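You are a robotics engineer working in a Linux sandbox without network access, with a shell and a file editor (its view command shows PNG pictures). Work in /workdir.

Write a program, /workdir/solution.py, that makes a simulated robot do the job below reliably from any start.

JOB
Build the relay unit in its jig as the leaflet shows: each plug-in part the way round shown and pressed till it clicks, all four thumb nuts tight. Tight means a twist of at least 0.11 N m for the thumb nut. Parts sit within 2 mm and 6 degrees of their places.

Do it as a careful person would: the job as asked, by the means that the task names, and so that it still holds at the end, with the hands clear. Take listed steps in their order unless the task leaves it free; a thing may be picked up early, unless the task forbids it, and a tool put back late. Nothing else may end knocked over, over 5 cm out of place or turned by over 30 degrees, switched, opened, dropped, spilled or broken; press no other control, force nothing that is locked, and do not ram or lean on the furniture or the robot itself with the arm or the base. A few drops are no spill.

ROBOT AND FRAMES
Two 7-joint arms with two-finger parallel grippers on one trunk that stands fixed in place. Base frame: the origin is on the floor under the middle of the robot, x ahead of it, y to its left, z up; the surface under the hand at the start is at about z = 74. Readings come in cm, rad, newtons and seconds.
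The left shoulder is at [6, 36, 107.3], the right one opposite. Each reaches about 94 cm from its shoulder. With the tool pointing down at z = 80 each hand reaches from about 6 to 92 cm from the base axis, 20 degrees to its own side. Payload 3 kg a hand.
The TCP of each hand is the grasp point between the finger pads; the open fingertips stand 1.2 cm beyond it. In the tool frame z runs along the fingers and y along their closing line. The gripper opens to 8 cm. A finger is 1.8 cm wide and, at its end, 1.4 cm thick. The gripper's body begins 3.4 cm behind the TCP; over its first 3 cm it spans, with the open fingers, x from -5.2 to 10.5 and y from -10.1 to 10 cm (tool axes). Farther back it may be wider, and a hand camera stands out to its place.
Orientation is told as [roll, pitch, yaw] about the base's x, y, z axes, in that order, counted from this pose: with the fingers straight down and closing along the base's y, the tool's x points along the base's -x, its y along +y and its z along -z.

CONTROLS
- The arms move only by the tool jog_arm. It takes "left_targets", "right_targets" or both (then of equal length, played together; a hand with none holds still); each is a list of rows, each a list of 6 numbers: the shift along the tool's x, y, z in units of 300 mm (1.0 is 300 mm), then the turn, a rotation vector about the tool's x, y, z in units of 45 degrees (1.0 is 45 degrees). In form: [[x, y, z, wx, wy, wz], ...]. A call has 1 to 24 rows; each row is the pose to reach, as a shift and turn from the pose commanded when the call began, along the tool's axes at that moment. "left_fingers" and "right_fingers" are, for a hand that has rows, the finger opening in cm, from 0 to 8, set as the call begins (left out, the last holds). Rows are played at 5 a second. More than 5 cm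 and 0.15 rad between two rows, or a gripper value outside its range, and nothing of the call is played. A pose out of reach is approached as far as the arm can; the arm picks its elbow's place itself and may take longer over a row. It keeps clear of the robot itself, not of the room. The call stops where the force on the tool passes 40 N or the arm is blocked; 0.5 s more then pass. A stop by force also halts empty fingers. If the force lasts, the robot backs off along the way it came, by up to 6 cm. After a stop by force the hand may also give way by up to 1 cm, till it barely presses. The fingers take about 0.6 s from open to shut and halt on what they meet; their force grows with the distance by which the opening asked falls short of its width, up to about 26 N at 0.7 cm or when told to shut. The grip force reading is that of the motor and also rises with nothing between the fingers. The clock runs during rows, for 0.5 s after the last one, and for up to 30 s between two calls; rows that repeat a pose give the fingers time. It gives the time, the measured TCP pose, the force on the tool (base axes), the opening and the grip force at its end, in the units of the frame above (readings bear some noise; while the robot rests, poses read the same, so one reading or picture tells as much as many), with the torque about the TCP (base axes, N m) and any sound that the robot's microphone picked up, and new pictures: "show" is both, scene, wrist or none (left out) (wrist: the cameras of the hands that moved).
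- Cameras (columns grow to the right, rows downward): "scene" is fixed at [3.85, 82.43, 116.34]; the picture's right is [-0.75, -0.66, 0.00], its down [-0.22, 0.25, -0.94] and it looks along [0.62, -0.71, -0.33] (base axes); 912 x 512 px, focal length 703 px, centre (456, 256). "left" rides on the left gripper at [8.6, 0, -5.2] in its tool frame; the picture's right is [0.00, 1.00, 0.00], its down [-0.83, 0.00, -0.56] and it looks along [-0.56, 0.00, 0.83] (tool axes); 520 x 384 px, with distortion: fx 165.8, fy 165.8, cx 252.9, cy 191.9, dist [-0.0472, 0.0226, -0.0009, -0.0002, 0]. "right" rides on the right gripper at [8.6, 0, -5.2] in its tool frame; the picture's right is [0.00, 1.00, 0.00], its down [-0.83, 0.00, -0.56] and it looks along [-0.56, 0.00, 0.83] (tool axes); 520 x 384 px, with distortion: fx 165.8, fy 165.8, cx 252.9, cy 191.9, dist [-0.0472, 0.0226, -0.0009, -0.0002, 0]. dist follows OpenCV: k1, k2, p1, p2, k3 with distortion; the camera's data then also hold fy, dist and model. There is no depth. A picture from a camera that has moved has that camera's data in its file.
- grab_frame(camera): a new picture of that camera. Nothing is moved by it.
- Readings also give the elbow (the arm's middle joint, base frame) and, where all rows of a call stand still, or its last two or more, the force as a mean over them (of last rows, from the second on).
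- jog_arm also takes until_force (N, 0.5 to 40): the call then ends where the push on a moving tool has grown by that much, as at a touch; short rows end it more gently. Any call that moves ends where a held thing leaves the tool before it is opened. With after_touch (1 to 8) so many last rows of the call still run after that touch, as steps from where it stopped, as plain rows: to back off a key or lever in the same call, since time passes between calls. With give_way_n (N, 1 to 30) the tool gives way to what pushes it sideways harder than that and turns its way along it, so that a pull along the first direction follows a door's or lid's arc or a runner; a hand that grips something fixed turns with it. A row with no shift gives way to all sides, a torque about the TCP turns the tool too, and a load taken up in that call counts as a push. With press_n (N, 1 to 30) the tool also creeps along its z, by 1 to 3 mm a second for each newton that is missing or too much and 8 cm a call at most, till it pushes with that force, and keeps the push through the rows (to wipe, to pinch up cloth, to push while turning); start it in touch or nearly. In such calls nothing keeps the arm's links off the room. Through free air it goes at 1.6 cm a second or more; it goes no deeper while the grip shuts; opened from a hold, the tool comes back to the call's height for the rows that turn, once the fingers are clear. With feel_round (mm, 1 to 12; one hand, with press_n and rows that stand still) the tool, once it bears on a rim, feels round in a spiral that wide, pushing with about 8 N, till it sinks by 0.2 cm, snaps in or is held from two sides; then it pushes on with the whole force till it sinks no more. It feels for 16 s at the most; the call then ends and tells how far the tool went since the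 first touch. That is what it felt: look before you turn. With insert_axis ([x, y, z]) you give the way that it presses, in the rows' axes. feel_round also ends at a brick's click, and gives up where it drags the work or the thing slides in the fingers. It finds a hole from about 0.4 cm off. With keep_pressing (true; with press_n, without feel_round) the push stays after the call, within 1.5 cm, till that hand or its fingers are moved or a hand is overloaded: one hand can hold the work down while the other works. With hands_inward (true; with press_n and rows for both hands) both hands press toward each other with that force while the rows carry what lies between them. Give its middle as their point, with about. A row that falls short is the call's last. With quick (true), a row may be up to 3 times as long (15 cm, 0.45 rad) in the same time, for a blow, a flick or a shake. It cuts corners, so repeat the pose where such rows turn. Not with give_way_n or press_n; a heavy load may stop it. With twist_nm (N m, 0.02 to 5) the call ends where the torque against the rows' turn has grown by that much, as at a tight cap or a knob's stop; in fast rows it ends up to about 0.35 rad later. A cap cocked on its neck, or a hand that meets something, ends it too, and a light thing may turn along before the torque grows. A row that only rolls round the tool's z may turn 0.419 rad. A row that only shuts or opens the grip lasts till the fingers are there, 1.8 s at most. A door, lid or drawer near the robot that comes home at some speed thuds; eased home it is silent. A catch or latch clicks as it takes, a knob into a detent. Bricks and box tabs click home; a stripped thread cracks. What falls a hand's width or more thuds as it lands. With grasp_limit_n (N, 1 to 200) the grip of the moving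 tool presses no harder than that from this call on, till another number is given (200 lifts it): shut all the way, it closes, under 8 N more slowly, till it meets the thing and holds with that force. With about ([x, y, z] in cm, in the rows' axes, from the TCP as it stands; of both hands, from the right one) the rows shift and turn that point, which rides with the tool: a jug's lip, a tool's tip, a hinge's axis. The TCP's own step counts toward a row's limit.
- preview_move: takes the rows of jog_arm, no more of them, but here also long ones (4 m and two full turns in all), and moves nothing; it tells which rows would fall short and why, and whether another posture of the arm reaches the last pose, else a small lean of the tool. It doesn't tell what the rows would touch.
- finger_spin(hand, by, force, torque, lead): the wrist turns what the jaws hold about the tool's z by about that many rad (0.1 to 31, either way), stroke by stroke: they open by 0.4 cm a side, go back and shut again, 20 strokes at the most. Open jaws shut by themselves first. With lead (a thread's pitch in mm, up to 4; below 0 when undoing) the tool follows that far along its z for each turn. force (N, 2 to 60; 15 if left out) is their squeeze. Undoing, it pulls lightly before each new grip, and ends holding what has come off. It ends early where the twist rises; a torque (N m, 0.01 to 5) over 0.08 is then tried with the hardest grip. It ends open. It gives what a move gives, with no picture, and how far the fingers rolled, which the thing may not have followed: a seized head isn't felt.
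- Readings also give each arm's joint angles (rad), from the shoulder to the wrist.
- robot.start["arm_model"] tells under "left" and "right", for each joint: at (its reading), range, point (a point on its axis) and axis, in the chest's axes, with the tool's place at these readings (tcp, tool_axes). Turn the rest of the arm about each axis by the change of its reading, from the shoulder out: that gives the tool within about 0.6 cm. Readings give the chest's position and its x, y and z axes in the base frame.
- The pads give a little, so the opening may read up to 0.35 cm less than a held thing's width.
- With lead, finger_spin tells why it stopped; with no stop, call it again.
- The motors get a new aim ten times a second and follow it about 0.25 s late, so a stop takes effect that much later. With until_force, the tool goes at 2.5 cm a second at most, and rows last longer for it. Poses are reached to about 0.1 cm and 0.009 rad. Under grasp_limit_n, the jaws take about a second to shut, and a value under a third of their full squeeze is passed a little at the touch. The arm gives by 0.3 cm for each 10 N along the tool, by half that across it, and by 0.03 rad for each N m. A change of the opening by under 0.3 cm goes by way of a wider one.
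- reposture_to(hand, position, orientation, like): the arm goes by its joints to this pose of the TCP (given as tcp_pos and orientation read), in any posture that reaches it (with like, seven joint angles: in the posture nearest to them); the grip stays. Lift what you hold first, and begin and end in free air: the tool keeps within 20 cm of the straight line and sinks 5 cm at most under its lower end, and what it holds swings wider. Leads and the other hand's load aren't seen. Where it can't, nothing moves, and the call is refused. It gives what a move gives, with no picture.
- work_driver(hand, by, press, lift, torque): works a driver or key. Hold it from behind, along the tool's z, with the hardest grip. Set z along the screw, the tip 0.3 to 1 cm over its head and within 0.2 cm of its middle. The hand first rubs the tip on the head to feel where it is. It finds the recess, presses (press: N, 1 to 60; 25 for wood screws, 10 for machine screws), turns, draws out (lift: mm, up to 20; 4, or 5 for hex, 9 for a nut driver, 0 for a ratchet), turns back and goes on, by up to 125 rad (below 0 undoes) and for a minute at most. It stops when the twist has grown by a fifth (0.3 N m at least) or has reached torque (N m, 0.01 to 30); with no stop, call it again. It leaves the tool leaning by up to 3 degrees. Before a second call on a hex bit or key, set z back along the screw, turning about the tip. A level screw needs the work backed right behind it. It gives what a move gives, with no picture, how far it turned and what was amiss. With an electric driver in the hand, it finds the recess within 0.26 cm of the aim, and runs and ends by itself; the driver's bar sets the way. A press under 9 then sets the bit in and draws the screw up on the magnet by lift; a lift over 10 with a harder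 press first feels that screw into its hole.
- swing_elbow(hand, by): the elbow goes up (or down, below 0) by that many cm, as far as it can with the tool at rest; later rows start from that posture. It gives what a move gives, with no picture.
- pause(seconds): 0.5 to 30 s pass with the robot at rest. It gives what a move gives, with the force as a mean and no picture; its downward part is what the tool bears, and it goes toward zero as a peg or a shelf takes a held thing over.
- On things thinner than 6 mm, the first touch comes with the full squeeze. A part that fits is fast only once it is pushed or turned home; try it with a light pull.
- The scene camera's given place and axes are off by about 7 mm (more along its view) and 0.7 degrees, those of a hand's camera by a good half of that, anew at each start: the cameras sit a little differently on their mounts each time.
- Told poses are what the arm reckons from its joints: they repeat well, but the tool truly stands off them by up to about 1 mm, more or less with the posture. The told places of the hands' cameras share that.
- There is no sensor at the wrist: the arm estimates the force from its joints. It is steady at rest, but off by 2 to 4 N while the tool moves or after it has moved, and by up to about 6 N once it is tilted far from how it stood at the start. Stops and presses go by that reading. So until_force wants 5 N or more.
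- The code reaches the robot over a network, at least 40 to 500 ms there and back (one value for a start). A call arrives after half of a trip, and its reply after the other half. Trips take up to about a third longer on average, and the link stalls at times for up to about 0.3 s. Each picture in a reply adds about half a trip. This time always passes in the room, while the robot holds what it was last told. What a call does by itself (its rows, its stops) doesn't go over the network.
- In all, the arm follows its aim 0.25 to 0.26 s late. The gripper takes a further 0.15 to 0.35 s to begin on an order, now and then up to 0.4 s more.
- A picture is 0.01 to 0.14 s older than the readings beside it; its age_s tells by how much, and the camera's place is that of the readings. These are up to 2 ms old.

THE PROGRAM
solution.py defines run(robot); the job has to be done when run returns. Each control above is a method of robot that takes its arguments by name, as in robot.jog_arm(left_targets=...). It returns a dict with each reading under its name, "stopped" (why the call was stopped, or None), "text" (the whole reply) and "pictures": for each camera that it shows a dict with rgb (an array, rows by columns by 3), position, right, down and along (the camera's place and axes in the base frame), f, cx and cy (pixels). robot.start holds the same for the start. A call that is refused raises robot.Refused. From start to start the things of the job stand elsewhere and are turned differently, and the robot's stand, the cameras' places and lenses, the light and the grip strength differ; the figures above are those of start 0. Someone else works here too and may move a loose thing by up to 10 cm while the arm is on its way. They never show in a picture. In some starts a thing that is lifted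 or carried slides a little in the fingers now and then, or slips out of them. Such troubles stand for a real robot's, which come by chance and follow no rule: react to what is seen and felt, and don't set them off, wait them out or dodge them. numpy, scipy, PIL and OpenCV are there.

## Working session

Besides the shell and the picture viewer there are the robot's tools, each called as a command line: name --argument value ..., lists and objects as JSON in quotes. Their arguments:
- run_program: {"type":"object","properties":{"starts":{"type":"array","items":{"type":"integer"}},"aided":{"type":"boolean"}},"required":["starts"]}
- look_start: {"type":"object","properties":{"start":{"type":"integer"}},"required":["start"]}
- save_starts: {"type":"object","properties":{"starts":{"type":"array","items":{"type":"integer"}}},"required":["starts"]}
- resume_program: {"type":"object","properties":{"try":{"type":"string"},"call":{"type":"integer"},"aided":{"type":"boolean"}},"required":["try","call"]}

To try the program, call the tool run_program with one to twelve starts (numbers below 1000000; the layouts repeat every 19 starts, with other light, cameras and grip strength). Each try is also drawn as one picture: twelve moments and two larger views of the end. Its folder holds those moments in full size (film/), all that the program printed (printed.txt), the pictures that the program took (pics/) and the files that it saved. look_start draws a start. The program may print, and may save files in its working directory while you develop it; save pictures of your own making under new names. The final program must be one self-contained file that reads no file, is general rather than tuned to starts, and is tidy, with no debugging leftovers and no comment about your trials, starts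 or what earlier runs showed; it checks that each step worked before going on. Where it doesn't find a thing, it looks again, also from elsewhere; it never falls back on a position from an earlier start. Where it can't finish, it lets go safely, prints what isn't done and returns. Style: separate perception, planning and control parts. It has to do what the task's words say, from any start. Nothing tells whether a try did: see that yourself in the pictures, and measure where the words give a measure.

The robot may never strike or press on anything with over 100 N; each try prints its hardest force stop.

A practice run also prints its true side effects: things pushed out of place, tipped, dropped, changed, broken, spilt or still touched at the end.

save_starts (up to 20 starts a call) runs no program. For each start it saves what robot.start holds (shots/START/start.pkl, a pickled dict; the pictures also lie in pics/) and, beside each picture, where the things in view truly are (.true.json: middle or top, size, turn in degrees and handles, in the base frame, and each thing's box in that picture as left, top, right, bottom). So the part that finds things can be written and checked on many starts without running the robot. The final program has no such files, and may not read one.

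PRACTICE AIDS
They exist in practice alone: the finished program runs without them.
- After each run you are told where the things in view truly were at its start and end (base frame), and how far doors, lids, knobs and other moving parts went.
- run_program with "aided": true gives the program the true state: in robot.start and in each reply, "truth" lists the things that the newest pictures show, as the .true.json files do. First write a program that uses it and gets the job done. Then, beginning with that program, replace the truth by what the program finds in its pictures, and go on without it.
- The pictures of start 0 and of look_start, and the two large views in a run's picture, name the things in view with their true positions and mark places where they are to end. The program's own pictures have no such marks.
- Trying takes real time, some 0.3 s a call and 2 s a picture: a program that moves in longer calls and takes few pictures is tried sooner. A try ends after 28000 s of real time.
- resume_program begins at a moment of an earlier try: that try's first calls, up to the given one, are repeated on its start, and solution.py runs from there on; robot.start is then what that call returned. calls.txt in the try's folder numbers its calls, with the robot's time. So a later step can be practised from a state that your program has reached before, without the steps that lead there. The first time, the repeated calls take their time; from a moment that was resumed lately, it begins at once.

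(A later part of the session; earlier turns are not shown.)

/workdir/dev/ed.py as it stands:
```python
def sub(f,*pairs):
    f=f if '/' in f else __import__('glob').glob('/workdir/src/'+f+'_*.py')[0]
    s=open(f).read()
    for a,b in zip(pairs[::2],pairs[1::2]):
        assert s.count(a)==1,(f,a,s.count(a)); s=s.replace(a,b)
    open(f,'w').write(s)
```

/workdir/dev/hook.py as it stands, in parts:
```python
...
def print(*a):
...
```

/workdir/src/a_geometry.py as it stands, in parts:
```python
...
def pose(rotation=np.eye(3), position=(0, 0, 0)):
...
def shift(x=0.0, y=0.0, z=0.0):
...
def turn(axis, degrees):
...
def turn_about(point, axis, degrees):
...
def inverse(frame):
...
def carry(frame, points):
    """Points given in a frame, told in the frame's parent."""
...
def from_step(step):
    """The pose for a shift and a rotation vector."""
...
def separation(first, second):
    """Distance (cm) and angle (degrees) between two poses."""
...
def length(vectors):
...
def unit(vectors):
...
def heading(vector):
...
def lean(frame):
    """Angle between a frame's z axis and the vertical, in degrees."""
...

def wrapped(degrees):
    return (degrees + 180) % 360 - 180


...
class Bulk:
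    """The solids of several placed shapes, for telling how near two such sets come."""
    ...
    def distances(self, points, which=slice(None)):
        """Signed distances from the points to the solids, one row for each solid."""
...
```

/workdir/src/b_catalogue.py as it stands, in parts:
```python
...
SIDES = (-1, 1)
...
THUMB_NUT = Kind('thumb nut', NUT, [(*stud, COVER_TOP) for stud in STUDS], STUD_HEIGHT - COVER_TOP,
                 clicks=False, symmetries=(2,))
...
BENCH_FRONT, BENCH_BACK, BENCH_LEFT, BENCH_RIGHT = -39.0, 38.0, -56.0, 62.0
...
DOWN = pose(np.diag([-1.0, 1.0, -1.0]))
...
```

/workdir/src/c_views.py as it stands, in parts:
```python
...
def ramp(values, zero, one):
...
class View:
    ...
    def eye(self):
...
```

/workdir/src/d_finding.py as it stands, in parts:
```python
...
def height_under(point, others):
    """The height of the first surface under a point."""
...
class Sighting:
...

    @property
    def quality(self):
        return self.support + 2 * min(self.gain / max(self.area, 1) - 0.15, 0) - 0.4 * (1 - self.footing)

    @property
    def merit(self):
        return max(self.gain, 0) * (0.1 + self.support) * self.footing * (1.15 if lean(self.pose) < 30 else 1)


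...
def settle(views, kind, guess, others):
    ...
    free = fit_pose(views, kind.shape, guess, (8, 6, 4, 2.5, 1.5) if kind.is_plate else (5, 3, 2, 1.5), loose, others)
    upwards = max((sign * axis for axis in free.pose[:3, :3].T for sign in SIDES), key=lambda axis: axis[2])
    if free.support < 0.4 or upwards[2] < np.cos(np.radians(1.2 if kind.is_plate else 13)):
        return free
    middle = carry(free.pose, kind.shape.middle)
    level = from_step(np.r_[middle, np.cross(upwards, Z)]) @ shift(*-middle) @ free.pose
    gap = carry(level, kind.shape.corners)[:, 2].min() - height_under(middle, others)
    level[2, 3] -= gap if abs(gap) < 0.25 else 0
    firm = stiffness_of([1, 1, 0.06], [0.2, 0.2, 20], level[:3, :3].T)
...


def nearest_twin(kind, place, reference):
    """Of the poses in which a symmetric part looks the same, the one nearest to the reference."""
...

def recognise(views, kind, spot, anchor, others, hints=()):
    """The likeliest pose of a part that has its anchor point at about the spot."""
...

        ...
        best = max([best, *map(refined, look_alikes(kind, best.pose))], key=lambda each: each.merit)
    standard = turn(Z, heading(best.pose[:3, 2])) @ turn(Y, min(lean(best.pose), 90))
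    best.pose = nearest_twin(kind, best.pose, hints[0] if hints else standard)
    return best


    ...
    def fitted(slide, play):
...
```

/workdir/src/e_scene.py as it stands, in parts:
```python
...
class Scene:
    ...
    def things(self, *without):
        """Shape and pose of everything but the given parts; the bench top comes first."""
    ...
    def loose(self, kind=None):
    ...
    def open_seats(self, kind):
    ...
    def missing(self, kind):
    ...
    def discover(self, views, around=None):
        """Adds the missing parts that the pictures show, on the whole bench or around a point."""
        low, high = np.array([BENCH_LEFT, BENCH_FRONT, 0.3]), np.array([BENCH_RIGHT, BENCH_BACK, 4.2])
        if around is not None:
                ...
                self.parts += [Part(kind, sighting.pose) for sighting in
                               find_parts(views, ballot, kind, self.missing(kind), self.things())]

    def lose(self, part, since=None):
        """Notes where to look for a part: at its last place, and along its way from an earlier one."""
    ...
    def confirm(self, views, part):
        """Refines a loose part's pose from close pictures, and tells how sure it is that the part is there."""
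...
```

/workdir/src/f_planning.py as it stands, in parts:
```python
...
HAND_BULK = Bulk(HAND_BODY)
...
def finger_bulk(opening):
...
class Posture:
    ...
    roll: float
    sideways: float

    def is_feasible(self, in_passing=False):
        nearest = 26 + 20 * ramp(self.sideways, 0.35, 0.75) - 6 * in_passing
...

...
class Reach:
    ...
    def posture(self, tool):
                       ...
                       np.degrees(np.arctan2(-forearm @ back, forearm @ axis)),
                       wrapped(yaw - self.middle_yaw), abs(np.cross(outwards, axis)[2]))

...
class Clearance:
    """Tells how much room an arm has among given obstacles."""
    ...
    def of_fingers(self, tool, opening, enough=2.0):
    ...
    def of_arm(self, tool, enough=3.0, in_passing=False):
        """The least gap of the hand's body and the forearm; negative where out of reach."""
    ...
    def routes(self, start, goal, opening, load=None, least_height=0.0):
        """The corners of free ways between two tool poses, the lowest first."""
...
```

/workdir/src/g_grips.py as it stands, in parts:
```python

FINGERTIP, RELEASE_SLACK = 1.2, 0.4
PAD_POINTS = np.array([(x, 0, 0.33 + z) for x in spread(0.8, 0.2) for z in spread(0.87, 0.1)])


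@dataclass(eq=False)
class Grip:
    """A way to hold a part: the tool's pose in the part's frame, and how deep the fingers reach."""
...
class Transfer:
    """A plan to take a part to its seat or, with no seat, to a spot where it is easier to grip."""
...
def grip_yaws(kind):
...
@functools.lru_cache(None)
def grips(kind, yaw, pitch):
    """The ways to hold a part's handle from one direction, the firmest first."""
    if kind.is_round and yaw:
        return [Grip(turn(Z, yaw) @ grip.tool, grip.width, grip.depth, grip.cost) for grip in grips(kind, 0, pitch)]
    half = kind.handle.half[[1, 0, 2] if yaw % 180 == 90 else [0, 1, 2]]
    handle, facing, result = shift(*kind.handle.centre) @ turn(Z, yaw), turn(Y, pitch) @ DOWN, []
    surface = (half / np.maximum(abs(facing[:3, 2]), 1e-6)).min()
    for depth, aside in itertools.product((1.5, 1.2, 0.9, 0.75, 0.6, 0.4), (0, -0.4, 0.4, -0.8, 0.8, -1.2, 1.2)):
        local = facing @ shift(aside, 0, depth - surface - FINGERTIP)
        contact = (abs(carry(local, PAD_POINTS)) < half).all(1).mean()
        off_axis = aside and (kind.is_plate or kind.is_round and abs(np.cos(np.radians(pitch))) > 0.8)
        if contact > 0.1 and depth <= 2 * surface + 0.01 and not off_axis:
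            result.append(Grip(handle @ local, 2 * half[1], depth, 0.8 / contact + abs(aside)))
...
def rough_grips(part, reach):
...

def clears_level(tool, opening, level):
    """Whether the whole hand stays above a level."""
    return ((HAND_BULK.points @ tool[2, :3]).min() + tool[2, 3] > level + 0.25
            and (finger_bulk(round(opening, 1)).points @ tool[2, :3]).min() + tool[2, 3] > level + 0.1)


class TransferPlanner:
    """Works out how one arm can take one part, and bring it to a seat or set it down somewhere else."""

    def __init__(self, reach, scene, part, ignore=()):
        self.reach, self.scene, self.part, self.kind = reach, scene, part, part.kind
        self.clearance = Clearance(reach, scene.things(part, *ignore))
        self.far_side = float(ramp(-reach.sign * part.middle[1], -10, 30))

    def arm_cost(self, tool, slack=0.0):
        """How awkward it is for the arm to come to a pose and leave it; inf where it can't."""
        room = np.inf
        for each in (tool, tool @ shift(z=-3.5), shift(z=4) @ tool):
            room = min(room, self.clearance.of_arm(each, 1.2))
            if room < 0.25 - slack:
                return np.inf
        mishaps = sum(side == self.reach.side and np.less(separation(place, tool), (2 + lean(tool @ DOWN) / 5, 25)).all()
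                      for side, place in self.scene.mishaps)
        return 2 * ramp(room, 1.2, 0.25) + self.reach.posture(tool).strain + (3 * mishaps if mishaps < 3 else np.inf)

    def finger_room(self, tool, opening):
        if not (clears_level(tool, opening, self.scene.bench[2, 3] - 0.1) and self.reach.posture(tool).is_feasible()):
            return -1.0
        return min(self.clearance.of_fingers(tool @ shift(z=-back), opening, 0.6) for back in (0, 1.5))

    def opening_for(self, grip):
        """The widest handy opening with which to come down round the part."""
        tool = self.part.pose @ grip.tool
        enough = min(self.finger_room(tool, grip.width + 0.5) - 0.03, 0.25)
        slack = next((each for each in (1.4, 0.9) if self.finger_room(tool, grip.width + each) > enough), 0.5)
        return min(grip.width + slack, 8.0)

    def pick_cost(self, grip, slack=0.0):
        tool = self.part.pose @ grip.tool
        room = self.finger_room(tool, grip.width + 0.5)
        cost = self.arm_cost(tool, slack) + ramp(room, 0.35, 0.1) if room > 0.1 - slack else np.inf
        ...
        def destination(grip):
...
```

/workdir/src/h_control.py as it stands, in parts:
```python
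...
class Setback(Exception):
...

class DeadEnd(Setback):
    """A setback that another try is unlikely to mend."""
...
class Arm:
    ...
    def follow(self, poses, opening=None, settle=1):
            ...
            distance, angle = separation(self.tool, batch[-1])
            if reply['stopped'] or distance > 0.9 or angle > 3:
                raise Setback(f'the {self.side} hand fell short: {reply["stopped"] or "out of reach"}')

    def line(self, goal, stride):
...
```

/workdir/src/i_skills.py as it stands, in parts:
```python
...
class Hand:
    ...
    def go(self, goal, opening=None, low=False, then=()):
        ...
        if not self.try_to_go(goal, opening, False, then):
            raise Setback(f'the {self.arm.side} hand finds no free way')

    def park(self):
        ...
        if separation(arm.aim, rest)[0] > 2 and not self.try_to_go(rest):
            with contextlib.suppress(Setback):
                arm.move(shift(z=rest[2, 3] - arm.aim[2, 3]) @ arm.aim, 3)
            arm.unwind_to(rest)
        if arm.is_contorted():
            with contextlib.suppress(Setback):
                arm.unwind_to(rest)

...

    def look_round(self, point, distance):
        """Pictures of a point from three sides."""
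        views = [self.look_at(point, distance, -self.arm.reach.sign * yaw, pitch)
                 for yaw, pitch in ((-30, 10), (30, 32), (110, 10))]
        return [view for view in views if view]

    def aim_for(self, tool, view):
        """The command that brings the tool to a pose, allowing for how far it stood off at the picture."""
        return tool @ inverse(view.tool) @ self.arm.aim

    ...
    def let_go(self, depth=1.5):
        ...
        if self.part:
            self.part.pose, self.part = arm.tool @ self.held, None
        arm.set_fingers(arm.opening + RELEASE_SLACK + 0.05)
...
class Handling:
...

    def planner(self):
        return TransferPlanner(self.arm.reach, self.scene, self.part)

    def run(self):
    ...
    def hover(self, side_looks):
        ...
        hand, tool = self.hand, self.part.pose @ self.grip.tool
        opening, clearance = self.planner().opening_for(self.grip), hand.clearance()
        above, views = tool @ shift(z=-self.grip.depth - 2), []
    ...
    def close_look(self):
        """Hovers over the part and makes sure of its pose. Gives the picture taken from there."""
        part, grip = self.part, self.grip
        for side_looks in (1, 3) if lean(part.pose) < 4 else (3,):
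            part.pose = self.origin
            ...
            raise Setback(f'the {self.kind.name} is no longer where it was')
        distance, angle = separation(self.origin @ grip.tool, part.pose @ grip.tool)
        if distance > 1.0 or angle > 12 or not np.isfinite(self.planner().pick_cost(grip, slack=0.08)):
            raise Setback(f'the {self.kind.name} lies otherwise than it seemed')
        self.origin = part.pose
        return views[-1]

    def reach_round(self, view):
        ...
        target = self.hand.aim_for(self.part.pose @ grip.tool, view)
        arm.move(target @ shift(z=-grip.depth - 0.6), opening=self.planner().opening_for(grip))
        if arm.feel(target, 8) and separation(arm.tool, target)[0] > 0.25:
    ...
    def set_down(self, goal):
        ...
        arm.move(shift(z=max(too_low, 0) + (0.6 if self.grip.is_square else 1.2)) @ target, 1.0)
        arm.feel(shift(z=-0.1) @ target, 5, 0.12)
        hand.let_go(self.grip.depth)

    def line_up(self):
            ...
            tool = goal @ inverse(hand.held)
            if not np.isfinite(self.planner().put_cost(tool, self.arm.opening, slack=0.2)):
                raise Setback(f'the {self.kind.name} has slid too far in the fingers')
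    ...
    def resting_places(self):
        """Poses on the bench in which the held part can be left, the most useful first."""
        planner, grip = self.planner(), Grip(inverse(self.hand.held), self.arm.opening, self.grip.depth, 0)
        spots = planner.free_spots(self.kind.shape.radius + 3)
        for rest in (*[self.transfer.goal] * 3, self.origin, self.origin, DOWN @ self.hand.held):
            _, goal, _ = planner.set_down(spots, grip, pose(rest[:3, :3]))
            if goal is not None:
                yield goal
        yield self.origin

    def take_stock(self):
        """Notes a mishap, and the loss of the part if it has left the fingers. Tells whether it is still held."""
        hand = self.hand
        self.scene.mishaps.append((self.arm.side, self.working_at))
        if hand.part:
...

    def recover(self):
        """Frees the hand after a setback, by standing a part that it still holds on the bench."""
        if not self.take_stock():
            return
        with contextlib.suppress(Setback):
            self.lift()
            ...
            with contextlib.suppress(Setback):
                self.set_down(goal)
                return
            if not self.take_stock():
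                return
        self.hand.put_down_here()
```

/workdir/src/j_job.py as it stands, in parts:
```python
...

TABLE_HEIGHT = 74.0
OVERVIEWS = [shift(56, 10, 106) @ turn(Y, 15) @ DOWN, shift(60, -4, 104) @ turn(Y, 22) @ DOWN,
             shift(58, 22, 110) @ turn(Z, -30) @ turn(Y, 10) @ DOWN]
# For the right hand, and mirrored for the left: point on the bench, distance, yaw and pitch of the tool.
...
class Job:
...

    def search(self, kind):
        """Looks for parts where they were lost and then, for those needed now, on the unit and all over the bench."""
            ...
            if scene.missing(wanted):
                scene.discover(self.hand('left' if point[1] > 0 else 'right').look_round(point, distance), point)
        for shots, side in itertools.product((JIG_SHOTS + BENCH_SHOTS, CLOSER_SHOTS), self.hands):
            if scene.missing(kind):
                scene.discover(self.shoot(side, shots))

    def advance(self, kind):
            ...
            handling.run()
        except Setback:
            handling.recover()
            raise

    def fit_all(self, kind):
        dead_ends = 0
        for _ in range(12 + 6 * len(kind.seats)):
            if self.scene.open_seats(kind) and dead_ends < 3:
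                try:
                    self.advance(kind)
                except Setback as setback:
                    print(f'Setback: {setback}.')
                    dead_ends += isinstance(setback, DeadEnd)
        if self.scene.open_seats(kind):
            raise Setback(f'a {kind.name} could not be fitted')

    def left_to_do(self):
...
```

View /tmp/a.png

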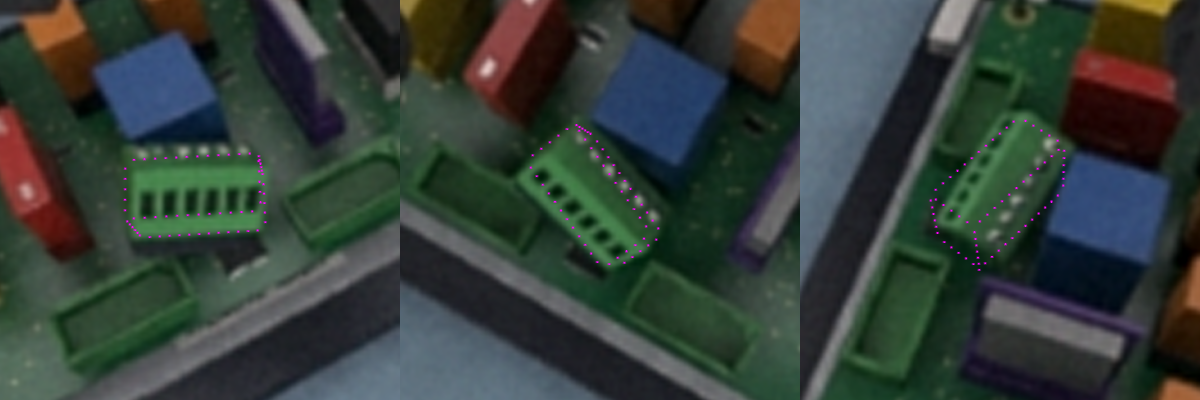

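```bash
cd /workdir && python3 - <<'E'
import sys,re; sys.path.insert(0,'dev')
from ed import sub
s=open('src/g_grips.py').read()
a=s.index("def clears_level"); head=s[:a]
head=head.replace('''def grips(kind, yaw, pitch):
    """The ways to hold a part's handle from one direction, the firmest first."""
    if kind.is_round and yaw:
        return [Grip(turn(Z, yaw) @ grip.tool, grip.width, grip.depth, grip.cost) for grip in grips(kind, 0, pitch)]
''','''def grips(kind, yaw, pitch, depths=(1.5, 1.2, 0.9, 0.75, 0.6, 0.4)):
    """The ways to hold a part's handle from one direction, the firmest first."""
    if kind.is_round and yaw:
        return [replace(grip, tool=turn(Z, yaw) @ grip.tool) for grip in grips(kind, 0, pitch, depths)]
''').replace('''itertools.product((1.5, 1.2, 0.9, 0.75, 0.6, 0.4), (0, -0.4, 0.4, -0.8, 0.8, -1.2, 1.2)):
        local = facing @ shift(aside, 0, depth - surface - FINGERTIP)
        contact = (abs(carry(local, PAD_POINTS)) < half).all(1).mean()
''','''itertools.product(depths, (0, -0.4, 0.4, -0.8, 0.8, -1.2, 1.2)):
        local = facing @ shift(aside, 0, depth - surface - FINGERTIP)
        pad = abs(carry(local, PAD_POINTS))
        contact = np.mean((pad < half).all(1) * (4 * (pad[:, 0] < 0.2) if kind.is_round else 1))
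''').replace("if contact > 0.1 and depth","if contact > 0.06 and depth")
tail='''def clears_level(tool, opening, level):
    """Whether the whole hand stays above a level."""
    return ((HAND_BULK.points @ tool[2, :3]).min() + tool[2, 3] > level + 0.4
            and (finger_bulk(round(opening, 1)).points @ tool[2, :3]).min() + tool[2, 3] > level + 0.12)


def on_level(kind, place):
    """The pose, turned like place, in which a part touches the level z = 0 over the origin."""
    rotation = pose(place[:3, :3])
    x, y, _ = carry(rotation, kind.shape.middle)
    return shift(-x, -y, -Bulk([(kind.shape, rotation)]).low[2]) @ rotation


@functools.lru_cache(None)
def turning_grips(kind, upwards):
    """The grips that can turn a part that lies with this axis upwards a quarter towards upright.

    The hand leans one way to take the part and the other way to set it down. Each grip comes with
    the part's pose at the set-down; a nut, too flat for the whole quarter, tips the rest by itself.
    """
    on_head, result = upwards[2] < 0, []
    yaws = [yaw for yaw in grip_yaws(kind) if abs(turn(Z, yaw)[:3, 1] @ upwards) < 0.1 and yaw % 30 == 0]
    for yaw, sign in itertools.product(yaws, SIDES):
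        def tilted(degrees):
            return on_level(kind, turn(Y, -sign * (degrees + 90 * on_head)) @ turn(Z, -yaw))

        lying, options = tilted(90), []
        for short, pitch in itertools.product((0, 8, 16) if kind is THUMB_NUT else (0,), range(33, 58, 3)):
            rest = tilted(short)
            workable = (grip for grip in grips(kind, yaw, sign * (pitch + 90 * on_head), FINE_DEPTHS)
                        if all(clears_level(place @ grip.tool, grip.width, 0) for place in (lying, rest)))
            options += [(replace(grip, cost=grip.cost + short / 8 + abs(pitch - 45) / 20), rest)
                        for grip in itertools.islice(workable, int(lying[2, :3] @ upwards > 0.9))]
        result += sorted(options, key=lambda option: option[0].cost)[:3]
    return result


def remembering(function):
    """Keeps a function's results for the poses, its first argument, that it has been asked about."""
    results = {}

    def remembered(place, *more):
        key = (*place.round(3).ravel(), *more)
        if key not in results:
            results[key] = function(place, *more)
        return results[key]
    return remembered


class GripJudge:
    """Tells how awkward poses of one hand are among the things; inf where it lacks room or reach."""

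    def __init__(self, reach, scene, *without):
        self.reach, self.scene, self.clearance = reach, scene, Clearance(reach, scene.things(*without))

    def arm_cost(self, tool, slack=0.0):
        room = np.inf
        for each in (tool, tool @ shift(z=-3.5), shift(z=4) @ tool):
            room = min(room, self.clearance.of_arm(each, 1.2))
            if room < 0.25 - slack:
                return np.inf
        near = 2 + lean(tool @ DOWN) / 5, 25
        mishaps = sum(weight for side, place, weight in self.scene.mishaps
                      if side == self.reach.side and np.less(separation(place, tool), near).all())
        strain = 2 * ramp(room, 1.2, 0.25) + self.reach.posture(tool).strain
        return strain + 3 * mishaps if mishaps < MOST_MISHAPS else np.inf

    def finger_room(self, tool, opening):
        if clears_level(tool, opening, self.scene.bench[2, 3] - 0.25) and self.reach.posture(tool).is_feasible():
            return min(self.clearance.of_fingers(tool @ shift(z=-back), opening, 0.6) for back in (0, 1.5))
        return -1.0

    def opening_for(self, tool, width):
        """The widest handy opening with which to come down round a part."""
        enough = min(self.finger_room(tool, width + 0.5) - 0.03, 0.25)
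        slack = next((each for each in (1.4, 0.9) if self.finger_room(tool, width + each) > enough), 0.5)
        return min(width + slack, 8.0)

    def pick_cost(self, tool, width, slack=0.0):
        room = self.finger_room(tool, width + 0.5)
        cost = self.arm_cost(tool, slack) + ramp(room, 0.35, 0.1) if room > 0.1 - slack else np.inf
        return cost + ramp(self.opening_for(tool, width) - width, 1.4, 0.5) if np.isfinite(cost) else cost

    def put_cost(self, tool, width, slack=0.0):
        room = self.finger_room(tool, width + RELEASE_SLACK)
        return self.arm_cost(tool, slack) + ramp(room, 0.4, 0.1) if room > 0.08 - slack else np.inf


class TransferPlanner:
    """Works out how to take one part, and bring it to a seat or set it down somewhere else."""

    def __init__(self, reaches, scene, part, ignore=()):
        self.scene, self.part, self.kind = scene, part, part.kind
        self.judges = [GripJudge(reach, scene, part, *ignore) for reach in reaches]
        self.seat_cost, self.onward_cost = remembering(self.seat_cost), remembering(self.onward_cost)

    def cheapest(self, choices, destination, limit, patience=6):
        """The best of each arm's first workable choices; each is a grip and more to find its destination."""
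        best = None
        for judge in self.judges:
            workable, far_side = 0, ramp(-judge.reach.sign * self.part.middle[1], -10, 30)
            for grip, *more in sorted(choices(judge), key=lambda choice: choice[0].cost):
                if grip.cost + far_side >= limit or workable >= (patience if best else 5 * patience):
                    break
                cost = grip.cost + far_side + judge.pick_cost(self.part.pose @ grip.tool, grip.width)
                workable += np.isfinite(cost)
                extra, goal, seat = destination(judge, grip, *more) if cost < limit else NOWHERE
                if cost + extra < limit and self.has_way(judge, grip, goal):
                    best = Transfer(judge.reach.side, self.part, grip, goal, cost + extra, seat)
                    limit = best.cost - 0.05
        return best

    def has_way(self, judge, grip, goal):
        """Whether the arm can carry the part to its goal; this is only in doubt where the hand leans."""
        ends = [shift(z=3) @ place @ grip.tool for place in (self.part.pose, goal)]
        load = Bulk([(self.kind.shape, inverse(grip.tool))])
        return (self.kind.is_plate or lean(ends[1] @ DOWN) < 25
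                or any(judge.clearance.routes(*ends, grip.width, load, ends[1][2, 3] + 4)))

    @functools.cached_property
    def seat_grips(self):
        most_lean = 0 if self.kind is THUMB_NUT else 40 if self.kind.is_plate else 20
        return sorted((replace(grip, cost=grip.cost + abs(pitch) / 5)
                       for pitch in range(-most_lean, most_lean + 1, 10) for yaw in grip_yaws(self.kind)
                       for grip in grips(self.kind, yaw, pitch) if grip.cost < 2.6), key=lambda grip: grip.cost)

    def seat_cost(self, tool, judge, width):
        passed = ([tool @ turn(Z, roll) for roll in (-60, 60)] if self.kind is THUMB_NUT
                  else [shift(z=self.kind.entry) @ tool])
        cost = judge.put_cost(tool, width)
        return cost + sum(map(judge.arm_cost, passed)) / 2 if np.isfinite(cost) else cost

    def best_seat(self, judge, grip):
        spins = range(0, 360, 15 if self.kind.is_round else 180 if self.kind.symmetries else 360)
        goals = [(self.scene.jig @ shift(*seat) @ turn(Z, spin), seat)
                 for seat in self.scene.open_seats(self.kind) for spin in spins]
        return min(((self.seat_cost(goal @ grip.tool, judge, grip.width), goal, seat) for goal, seat in goals),
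                   key=lambda option: option[0])

    @functools.cached_property
    def seating_holds(self):
        """For each arm and each heading of the hand, the best grip with which it gets the part into a seat."""
        holds = {}
        for grip, judge in itertools.product(self.seat_grips, self.judges):
            key = judge, round(heading(grip.tool[:3, 1])) % 360
            if key[1] % 90 == 0 and key not in holds and np.isfinite(self.best_seat(judge, grip)[0]):
                holds[key] = judge, grip
        return list(holds.values())

    def turning_holds(self, judge, place):
        return [(grip, rest) for grip, rest in turning_grips(self.kind, upward_axis(place))
                if judge.reach.posture(place @ grip.tool).is_easy]

    def onward_cost(self, place):
        """How awkward it is to take the part from a pose for the next step towards its seat."""
        holds = self.seating_holds if lean(place) < 45 else [
            (judge, grip) for judge in self.judges for grip, _ in self.turning_holds(judge, place)]
        holds = sorted(holds, key=lambda hold: hold[0].reach.posture(place @ hold[1].tool).strain)
        costs = (judge.pick_cost(place @ grip.tool, grip.width) for judge, grip in holds)
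        return next(filter(np.isfinite, costs), np.inf)

    @functools.cached_property
    def free_spots(self):
        """Points on the bench in front of the jig that have room for the part, and how unhandy each is."""
        radius = self.kind.shape.radius
        places = np.array([(x, y, 0) for x in range(-39, 43, 3) for y in range(-31, -11, 3)], float)
        places = places[places[:, 1] - radius > BENCH_FRONT]
        spots = carry(self.scene.bench, places)
        room = Bulk(self.scene.things(self.part)[1:]).distances(spots + 0.3 * Z).min(0) - radius
        costs = length(places - (0, -19, 0)) / 12 + np.maximum(3 - room, 0)
        return [(spots[k], costs[k] - costs.min()) for k in np.argsort(costs) if room[k] > 0.3]

    def set_down(self, judge, grip, rest, for_good=False):
        """A free pose on the bench for the part, turned like rest but for its heading, and what it costs.

        Unless it is left there for good, the next step towards its seat must be possible from there.
        """
        rest, best, tried = turn(Z, -heading((rest @ grip.tool)[:3, 1])) @ rest, NOWHERE, 0
        for (spot, cost), yaw in itertools.product(self.free_spots, range(0, 360, 30)):
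            if cost > best[0] - 0.2 or tried > (250 if best is NOWHERE else 25):
                break
            goal = shift(*spot) @ turn(Z, yaw) @ rest
            posture = judge.reach.posture(goal @ grip.tool)
            if posture.is_easy and cost + posture.strain < best[0] - 0.2:
                cost += 0 if for_good else self.onward_cost(
                    shift(*spot) @ on_level(self.kind, usual_twin(self.kind, levelled(goal))))
                tried += np.isfinite(cost)
                cost += judge.put_cost(goal @ grip.tool, grip.width) if cost < best[0] else 0
                best = (cost, goal, None) if cost < best[0] else best
        return best

    def to_seat(self, limit):
        """The best transfer straight to an open seat, if one costs less than the limit."""
        choices = [(grip,) for grip in self.seat_grips if lean(self.part.pose) < 50]
        return self.cheapest(lambda judge: choices, self.best_seat, limit, 40)

    def to_upright(self, limit, for_good=False):
        """The best transfer that stands the part upright in the open; one on its head is laid on its side."""
        kind, place = self.kind, self.part.pose

        def choices(judge):
            if upward_axis(place)[2] < 1:
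                yield from self.turning_holds(judge, place)
            for yaw, pitch in itertools.product(grip_yaws(kind), range(-54, 55, 6)) if lean(place) < 60 else ():
                facing = place @ turn(Z, yaw) @ turn(Y, pitch)
                cost = (lean(facing) + abs(pitch)) / 30 + 6 * abs(facing[2, 1])
                yield from ((replace(grip, cost=grip.cost + cost), upright) for grip in grips(kind, yaw, pitch)
                            if lean(facing) < 62 and clears_level(upright @ grip.tool, grip.width, 0))

        upright = on_level(kind, shift())
        return self.cheapest(choices, functools.partial(self.set_down, for_good=for_good), limit)

    def to_open(self, limit, for_good=False):
        """The best transfer that lays the part in the open, on the side that it lies on."""
        rest = on_level(self.kind, levelled(self.part.pose))

        def choices(judge):
            return [(grip, rest) for grip in rough_grips(self.part, judge.reach)
                    if clears_level(rest @ grip.tool, grip.width, 0)]

        return self.cheapest(choices, functools.partial(self.set_down, for_good=for_good), limit)


ONWARD = TransferPlanner.to_seat, TransferPlanner.to_upright, TransferPlanner.to_open
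ASIDE = [functools.partial(method, for_good=True) for method in ONWARD[1:]]


def in_the_way(scene, part, place):
    """The loose parts that a part would meet between a pose and 6 cm above it."""
    bulk = Bulk([(part.kind.shape, shift())])
    return [other for other in scene.loose() if other is not part and length(other.middle - place[:3, 3]) < 24
            and any(bulk.gap(shift(z=rise) @ place, Bulk([other.placed]), 0.5) < -0.03
                    for rise in np.arange(0.5, 6, 0.35))]


def plan_transfer(scene, reaches, parts):
    """The next move towards fitting one of these loose parts, or None. It may move another part aside."""
    def first_possible(movers, methods, ignore=()):
        planners = [TransferPlanner(reaches, scene, part, ignore) for part in movers]
        for method in methods:
            best = None
            for planner in planners:
                if method not in ONWARD[1:] or planner.seating_holds:
                    best = method(planner, best.cost if best else np.inf) or best
            if best:
                return best
        return None

    transfer = first_possible(parts, ONWARD)
    if transfer:
        blocking = [other for place in (transfer.part.pose, transfer.goal)
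                    for other in in_the_way(scene, transfer.part, place)]
        return first_possible(blocking, ASIDE) or transfer
    if not parts:
        return None
    places = [*(part.middle for part in parts), *carry(scene.jig, scene.open_seats(parts[0].kind))]
    near = {other: Bulk([other.placed]).distances(places).min() for other in scene.loose()}
    blocking = [other for other in sorted(near, key=near.get, reverse=True) if near[other] < 13]
    if not first_possible(parts, ONWARD, blocking):
        return None
    for other in list(blocking):
        if first_possible(parts, ONWARD, [each for each in blocking if each is not other]):
            blocking.remove(other)
    return first_possible(blocking, ASIDE)
'''
head=head.replace("FINGERTIP, RELEASE_SLACK = 1.2, 0.4\n","FINGERTIP, RELEASE_SLACK = 1.2, 0.4\nFINE_DEPTHS = tuple(np.linspace(1.5, 0.2, 27))\nMOST_MISHAPS = 3\nNOWHERE = np.inf, None, None\n")
open('src/g_grips.py','w').write(head+tail)

sub('a','''def wrapped(degrees):''','''def upward_axis(frame):
    """The direction along one of a frame's own axes that points most nearly up."""
    index = abs(frame[2, :3]).argmax()
    return tuple(np.sign(frame[2, index]) * np.eye(3)[index])


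def levelled(frame, pivot=(0, 0, 0)):
    """A frame, tipped about one of its points until its upward axis is vertical."""
    swing, centre = np.cross(frame[:3, :3] @ upward_axis(frame), Z), carry(frame, pivot)
    return turn_about(centre, unit(swing), np.degrees(np.arcsin(length(swing)))) @ frame


def wrapped(degrees):''')
sub('d','''    upwards = max((sign * axis for axis in free.pose[:3, :3].T for sign in SIDES), key=lambda axis: axis[2])
    if free.support < 0.4 or upwards[2] < np.cos(np.radians(1.2 if kind.is_plate else 13)):
        return free
    middle = carry(free.pose, kind.shape.middle)
    level = from_step(np.r_[middle, np.cross(upwards, Z)]) @ shift(*-middle) @ free.pose
    gap = carry(level, kind.shape.corners)[:, 2].min() - height_under(middle, others)
''','''    level = levelled(free.pose, kind.shape.middle)
    if free.support < 0.4 or separation(level, free.pose)[1] > (1.2 if kind.is_plate else 13):
        return free
    gap = carry(level, kind.shape.corners)[:, 2].min() - height_under(carry(level, kind.shape.middle), others)
''','''def recognise(''','''def usual_twin(kind, place):
    """The twin of a pose that is nearest to upright and, if it leans, leans towards its own x."""
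    return nearest_twin(kind, place, turn(Z, heading(place[:3, 2] + 1e-6 * X)) @ turn(Y, min(lean(place), 90)))


def recognise(''','''    standard = turn(Z, heading(best.pose[:3, 2])) @ turn(Y, min(lean(best.pose), 90))
    best.pose = nearest_twin(kind, best.pose, hints[0] if hints else standard)
    return best
''','''    return replace(best, pose=usual_twin(kind, best.pose))
''')
sub('f','''    sideways: float

''','''    lean: float
    sideways: float

''','''    @property
    def strain(self):''','''    @property
    def is_easy(self):
        """Whether the wrist keeps well away from the robot, from its stops, and from flipping over."""
        is_tame = self.lean < 22 or self.stretch > 60 or self.wrist_bend > 20 and self.sideways < 0.55
        return is_tame and abs(self.roll) < 145 and self.stretch < 70 and self.is_feasible()

    @property
    def strain(self):''',"wrapped(yaw - self.middle_yaw), abs(","wrapped(yaw - self.middle_yaw), lean(tool @ DOWN), abs(")
sub('e','''        """Adds the missing parts that the pictures show, on the whole bench or around a point."""
''','''        """Adds the missing parts that the pictures show, on the whole bench or around a point, and gives them."""
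        known = len(self.parts)
''','''self.missing(kind), self.things())]
''','''self.missing(kind), self.things())]
        return self.parts[known:]
''')
sub('h','''class DeadEnd(Setback):''','''class NoWay(Setback):
    """An arm can't get to where it was sent."""


class DeadEnd(Setback):''','''            if reply['stopped'] or distance > 0.9 or angle > 3:
                raise Setback(f'the {self.side} hand fell short: {reply["stopped"] or "out of reach"}')
''','''            if reply['stopped']:
                raise Setback(reply['stopped'])
            if distance > 0.9 or angle > 3:
                raise NoWay(f'the {self.side} hand fell short')
''')
sub('i',"raise Setback(f'the {self.arm.side} hand finds no free way')","raise NoWay(f'the {self.arm.side} hand finds no free way')",
"self.part.pose, self.part = arm.tool @ self.held, None","self.part.pose, self.part = usual_twin(self.part.kind, arm.tool @ self.held), None",
'''    def planner(self):
        return TransferPlanner(self.arm.reach, self.scene, self.part)
''','''    def judge(self):
        return GripJudge(self.arm.reach, self.scene, self.part)

    def opening(self):
        return self.judge().opening_for(self.part.pose @ self.grip.tool, self.grip.width)
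''',"opening, clearance = self.planner().opening_for(self.grip), hand.clearance()","opening, clearance = self.opening(), hand.clearance()",
'''        part, grip = self.part, self.grip
        for side_looks''','''        part = self.part
        for side_looks''',
'''        distance, angle = separation(self.origin @ grip.tool, part.pose @ grip.tool)
        if distance > 1.0 or angle > 12 or not np.isfinite(self.planner().pick_cost(grip, slack=0.08)):
            raise Setback(f'the {self.kind.name} lies otherwise than it seemed')
        self.origin = part.pose
        return views[-1]
''','''        self.origin = part.pose = self.workable_pose(nearest_twin(self.kind, part.pose, self.origin))
        return views[-1]

    def workable_pose(self, seen):
        """A pose that agrees with the one seen, as far as pictures can tell, and leaves room for the grip."""
        grip, middle = self.grip, shift(*self.kind.shape.middle)
        x, y, _ = ((seen - self.origin) @ middle)[:3, 3]
        swing = turn_about((self.origin @ middle)[:3, 3], Z, heading((seen @ inverse(self.origin))[:, 0]))
        if np.less(separation(self.origin @ grip.tool, seen @ grip.tool), (1.0, 12)).all():
            for place in (seen, shift(x, y) @ swing @ self.origin, self.origin):
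                if (np.less(separation(place @ middle, seen @ middle), (0.18, 6)).all()
                        and np.isfinite(self.judge().pick_cost(place @ grip.tool, grip.width, slack=0.06))):
                    return place
        raise Setback(f'the {self.kind.name} lies otherwise than it seemed')
''',"opening=self.planner().opening_for(grip))","opening=self.opening())",
"arm.feel(shift(z=-0.1) @ target, 5, 0.12)\n        hand.let_go(self.grip.depth)\n","""arm.feel(shift(z=-0.25) @ target, 5, 0.1)
        hand.let_go(self.grip.depth)
        self.part.pose = shift(*self.part.middle[:2], ground) @ on_level(self.kind, levelled(self.part.pose))
""",
"self.planner().put_cost(tool","self.judge().put_cost(tool",
'''        planner, grip = self.planner(), Grip(inverse(self.hand.held), self.arm.opening, self.grip.depth, 0)
        spots = planner.free_spots(self.kind.shape.radius + 3)
        for rest in (*[self.transfer.goal] * 3, self.origin, self.origin, DOWN @ self.hand.held):
            _, goal, _ = planner.set_down(spots, grip, pose(rest[:3, :3]))
            if goal is not None:
                yield goal
''','''        planner = TransferPlanner([self.arm.reach], self.scene, self.part)
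        grip = Grip(inverse(self.hand.held), self.arm.opening, self.grip.depth, 0)
        for place in (*[self.transfer.goal] * 3, self.origin, self.origin, DOWN @ self.hand.held):
            _, goal, _ = planner.set_down(self.judge(), grip, on_level(self.kind, place), for_good=True)
            if goal is not None:
                yield goal
''','''    def take_stock(self):''','''    def take_stock(self, setback):''',
"self.scene.mishaps.append((self.arm.side, self.working_at))","self.scene.mishaps.append((self.arm.side, self.working_at, MOST_MISHAPS if isinstance(setback, NoWay) else 1))",
'''    def recover(self):
        """Frees the hand after a setback, by standing a part that it still holds on the bench."""
        if not self.take_stock():
            return
''','''    def recover(self, setback):
        """Frees the hand after a setback, by standing a part that it still holds on the bench."""
        if not self.take_stock(setback):
            return
''','''            with contextlib.suppress(Setback):
                self.set_down(goal)
                return
            if not self.take_stock():
                return
''','''            try:
                self.set_down(goal)
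                return
            except Setback as another:
                if not self.take_stock(another):
                    return
''')
sub('j','''                scene.discover(self.hand('left' if point[1] > 0 else 'right').look_round(point, distance), point)
''','''                self.make_sure(scene.discover(self.look_round(point, distance), point))
''','''                scene.discover(self.shoot(side, shots))
''','''                self.make_sure(scene.discover(self.shoot(side, shots)))
''','''    def search(self, kind):''','''    def look_round(self, point, distance):
        return self.hand('left' if point[1] > 0 else 'right').look_round(point, distance)

    def make_sure(self, parts):
        """Takes a closer look at parts that were found anew."""
        for part in parts:
            self.scene.confirm(self.look_round(part.middle, 11 + part.kind.shape.radius), part)

    def search(self, kind):''','''        except Setback:
            handling.recover()
            raise
''','''        except Setback as setback:
            handling.recover(setback)
            raise
''','''    def fit_all(self, kind):
        dead_ends = 0
        for _ in range(12 + 6 * len(kind.seats)):
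            if self.scene.open_seats(kind) and dead_ends < 3:
                try:
                    self.advance(kind)
                except Setback as setback:
                    print(f'Setback: {setback}.')
                    dead_ends += isinstance(setback, DeadEnd)
        if self.scene.open_seats(kind):
            raise Setback(f'a {kind.name} could not be fitted')
''','''    def fit_one(self, kind):
        count, dead_ends = len(self.scene.fitted(kind)), 0
        for _ in range(MOST_MOVES):
            try:
                self.advance(kind)
            except Setback as setback:
                print(f'Setback: {setback}.')
                dead_ends += isinstance(setback, DeadEnd)
            if len(self.scene.fitted(kind)) > count:
                return
            if dead_ends == MOST_DEAD_ENDS:
                break
        raise Setback(f'a {kind.name} could not be fitted')

    def fit_all(self, kind):
        while self.scene.open_seats(kind):
            self.fit_one(kind)
''',"TABLE_HEIGHT = 74.0\n","TABLE_HEIGHT = 74.0\nMOST_MOVES, MOST_DEAD_ENDS = 30, 4\n")
E
ls /tmp/scene*.pkl | wc -l; (python3 dev/t_plan.py 0 1 2 3 4 5 6 7 8 9 > /tmp/p1.txt 2>&1 & python3 dev/t_plan.py 10 11 12 13 14 15 16 17 18 > /tmp/p2.txt 2>&1; wait); cat /tmp/p1.txt /tmp/p2.txt | cut -c1-330
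```

```text
15
0 20 50s relay:l c4.1(3.2) 10/10 2s | *relay:r c3.8(2.9) 24/24 4s | *relay:l c5.4(2.9) 0/0 4s | *relay:r c7.9(3.9) 33/57 2s | spacer:l c4.3(2.9) 10/10 1s | nut:r c1.7(1.5) 0/0 7s | nut:l c1.9(1.5) 0/0 8s
1 20 34s *converter:l c11.0(7.5) 56/56 6s | spacer:r c5.0(4.8) 20/20 2s
2 20 25s 
3 20 39s *relay:l c8.6(5.8) 48/48 6s | *fuse:l c1.8(1.8) 0/0 2s | *nut:l c4.2(2.3) 6/6 3s
4 20 51s relay:l c8.0(5.2) 20/20 1s | *fuse:r c5.1(2.6) 6/6 5s | *plug:l c3.6(1.5) 0/0 4s | *plug:l c7.8(3.4) 33/57 1s | *nut:r c3.9(2.3) 6/6 10s | *nut:l c4.1(2.6) 12/12 3s
5 20 31s *nut:r c6.6(4.2) 45/29 3s
6 20 35s *relay:l c4.0(1.4) 0/0 5s | *relay:r c8.4(3.8) 51/39 1s | nut:l c2.0(1.5) 0/0 9s
Traceback (most recent call last):
  File "/workdir/dev/t_plan.py", line 12, in <module>
    sc,R=load(k); out=[]; t00=time.time()
         ~~~~^^^
  File "/workdir/dev/t_plan.py", line 6, in load
    vs,b,known,truth=world(k); sc=Scene(b@shift(z=1.2)); sc.leaflet=world.leaflet; sc.discover(vs)
                     ~~~~~^^^
  File "/workdir/dev/lib.py", line 63, in world
    vs,jigs,truth=survey_views(k); jig=jigs['left']; jig=shift(*jig[:2,3],75.2)@turn(Z,heading(jig[:,0])); b=jig@shift(z=-1.2)
                  ~~~~~~~~~~~~^^^
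  File "/workdir/dev/lib.py", line 49, in survey_views
    d=survey(k); out=[]; jigs={}; furn=[(s,d['bench']@p) for s,p in FURNITURE[1:]]+[(JIG,d['bench']@shift(z=1.2))]
  File "/workdir/dev/lib.py", line 46, in survey
    return pickle.load(open(sorted(glob.glob('/workdir/runs/01[0-2]_start%d/shots.pkl'%k))[-1],'rb'))
                            ~~~~~~~~~~~~~~~~~~~~~~~~~~~~~~~~~~~~~~~~~~~~~~~~~~~~~~~~~~~~~~^^^^
IndexError: list index out of range
Traceback (most recent call last):
  File "/workdir/dev/t_plan.py", line 12, in <module>
    sc,R=load(k); out=[]; t00=time.time()
         ~~~~^^^
  File "/workdir/dev/t_plan.py", line 6, in load
    vs,b,known,truth=world(k); sc=Scene(b@shift(z=1.2)); sc.leaflet=world.leaflet; sc.discover(vs)
                     ~~~~~^^^
  File "/workdir/dev/lib.py", line 63, in world
    vs,jigs,truth=survey_views(k); jig=jigs['left']; jig=shift(*jig[:2,3],75.2)@turn(Z,heading(jig[:,0])); b=jig@shift(z=-1.2)
                  ~~~~~~~~~~~~^^^
  File "/workdir/dev/lib.py", line 49, in survey_views
    d=survey(k); out=[]; jigs={}; furn=[(s,d['bench']@p) for s,p in FURNITURE[1:]]+[(JIG,d['bench']@shift(z=1.2))]
  File "/workdir/dev/lib.py", line 46, in survey
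    return pickle.load(open(sorted(glob.glob('/workdir/runs/01[0-2]_start%d/shots.pkl'%k))[-1],'rb'))
                            ~~~~~~~~~~~~~~~~~~~~~~~~~~~~~~~~~~~~~~~~~~~~~~~~~~~~~~~~~~~~~~^^^^
IndexError: list index out of range
```

```bash
cd /workdir && wc -l src/*.py && ls dev runs
```

```text
   251 src/a_geometry.py
   152 src/b_catalogue.py
   252 src/c_views.py
   335 src/d_finding.py
   104 src/e_scene.py
   155 src/f_planning.py
   343 src/g_grips.py
   167 src/h_control.py
   337 src/i_skills.py
   145 src/j_job.py
  2241 total
dev:
ba.py
brief.py
cases.py
ed.py
geo.py
hook.py
last.sh
lib.py
m_all.py
m_feet.py
m_jig.py
m_parts.py
m_shapes.py
map.py
mk.py
mkcal.py
mkx.sh
mont.py
seg.sh
show.py
stats.py
sum.sh
t_cand.py
t_conf.py
t_find.py
t_hand.py
t_lying.py
t_plan.py
x2.py
x3.py
x4.py
xlib.py

runs:
002_start1
003_start1
004_start1
005_start1
006_start1
007_start1
008_start1
009_start1
010_start0
010_start14
010_start2
011_start1
011_start11
011_start12
011_start13
011_start15
011_start17
011_start3
011_start4
011_start5
011_start6
011_start8
011_start9
012_start1
013_start14
013_start17
013_start2
014_start0
014_start17
014_start2
014_start4
015_start1
015_start11
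015_start13
015_start15
015_start3
015_start5
015_start8
015_start9
016_start10
016_start12
016_start14
016_start16
016_start18
016_start2
016_start6
016_start7
017_start10
017_start12
017_start16
017_start18
017_start6
017_start7
```

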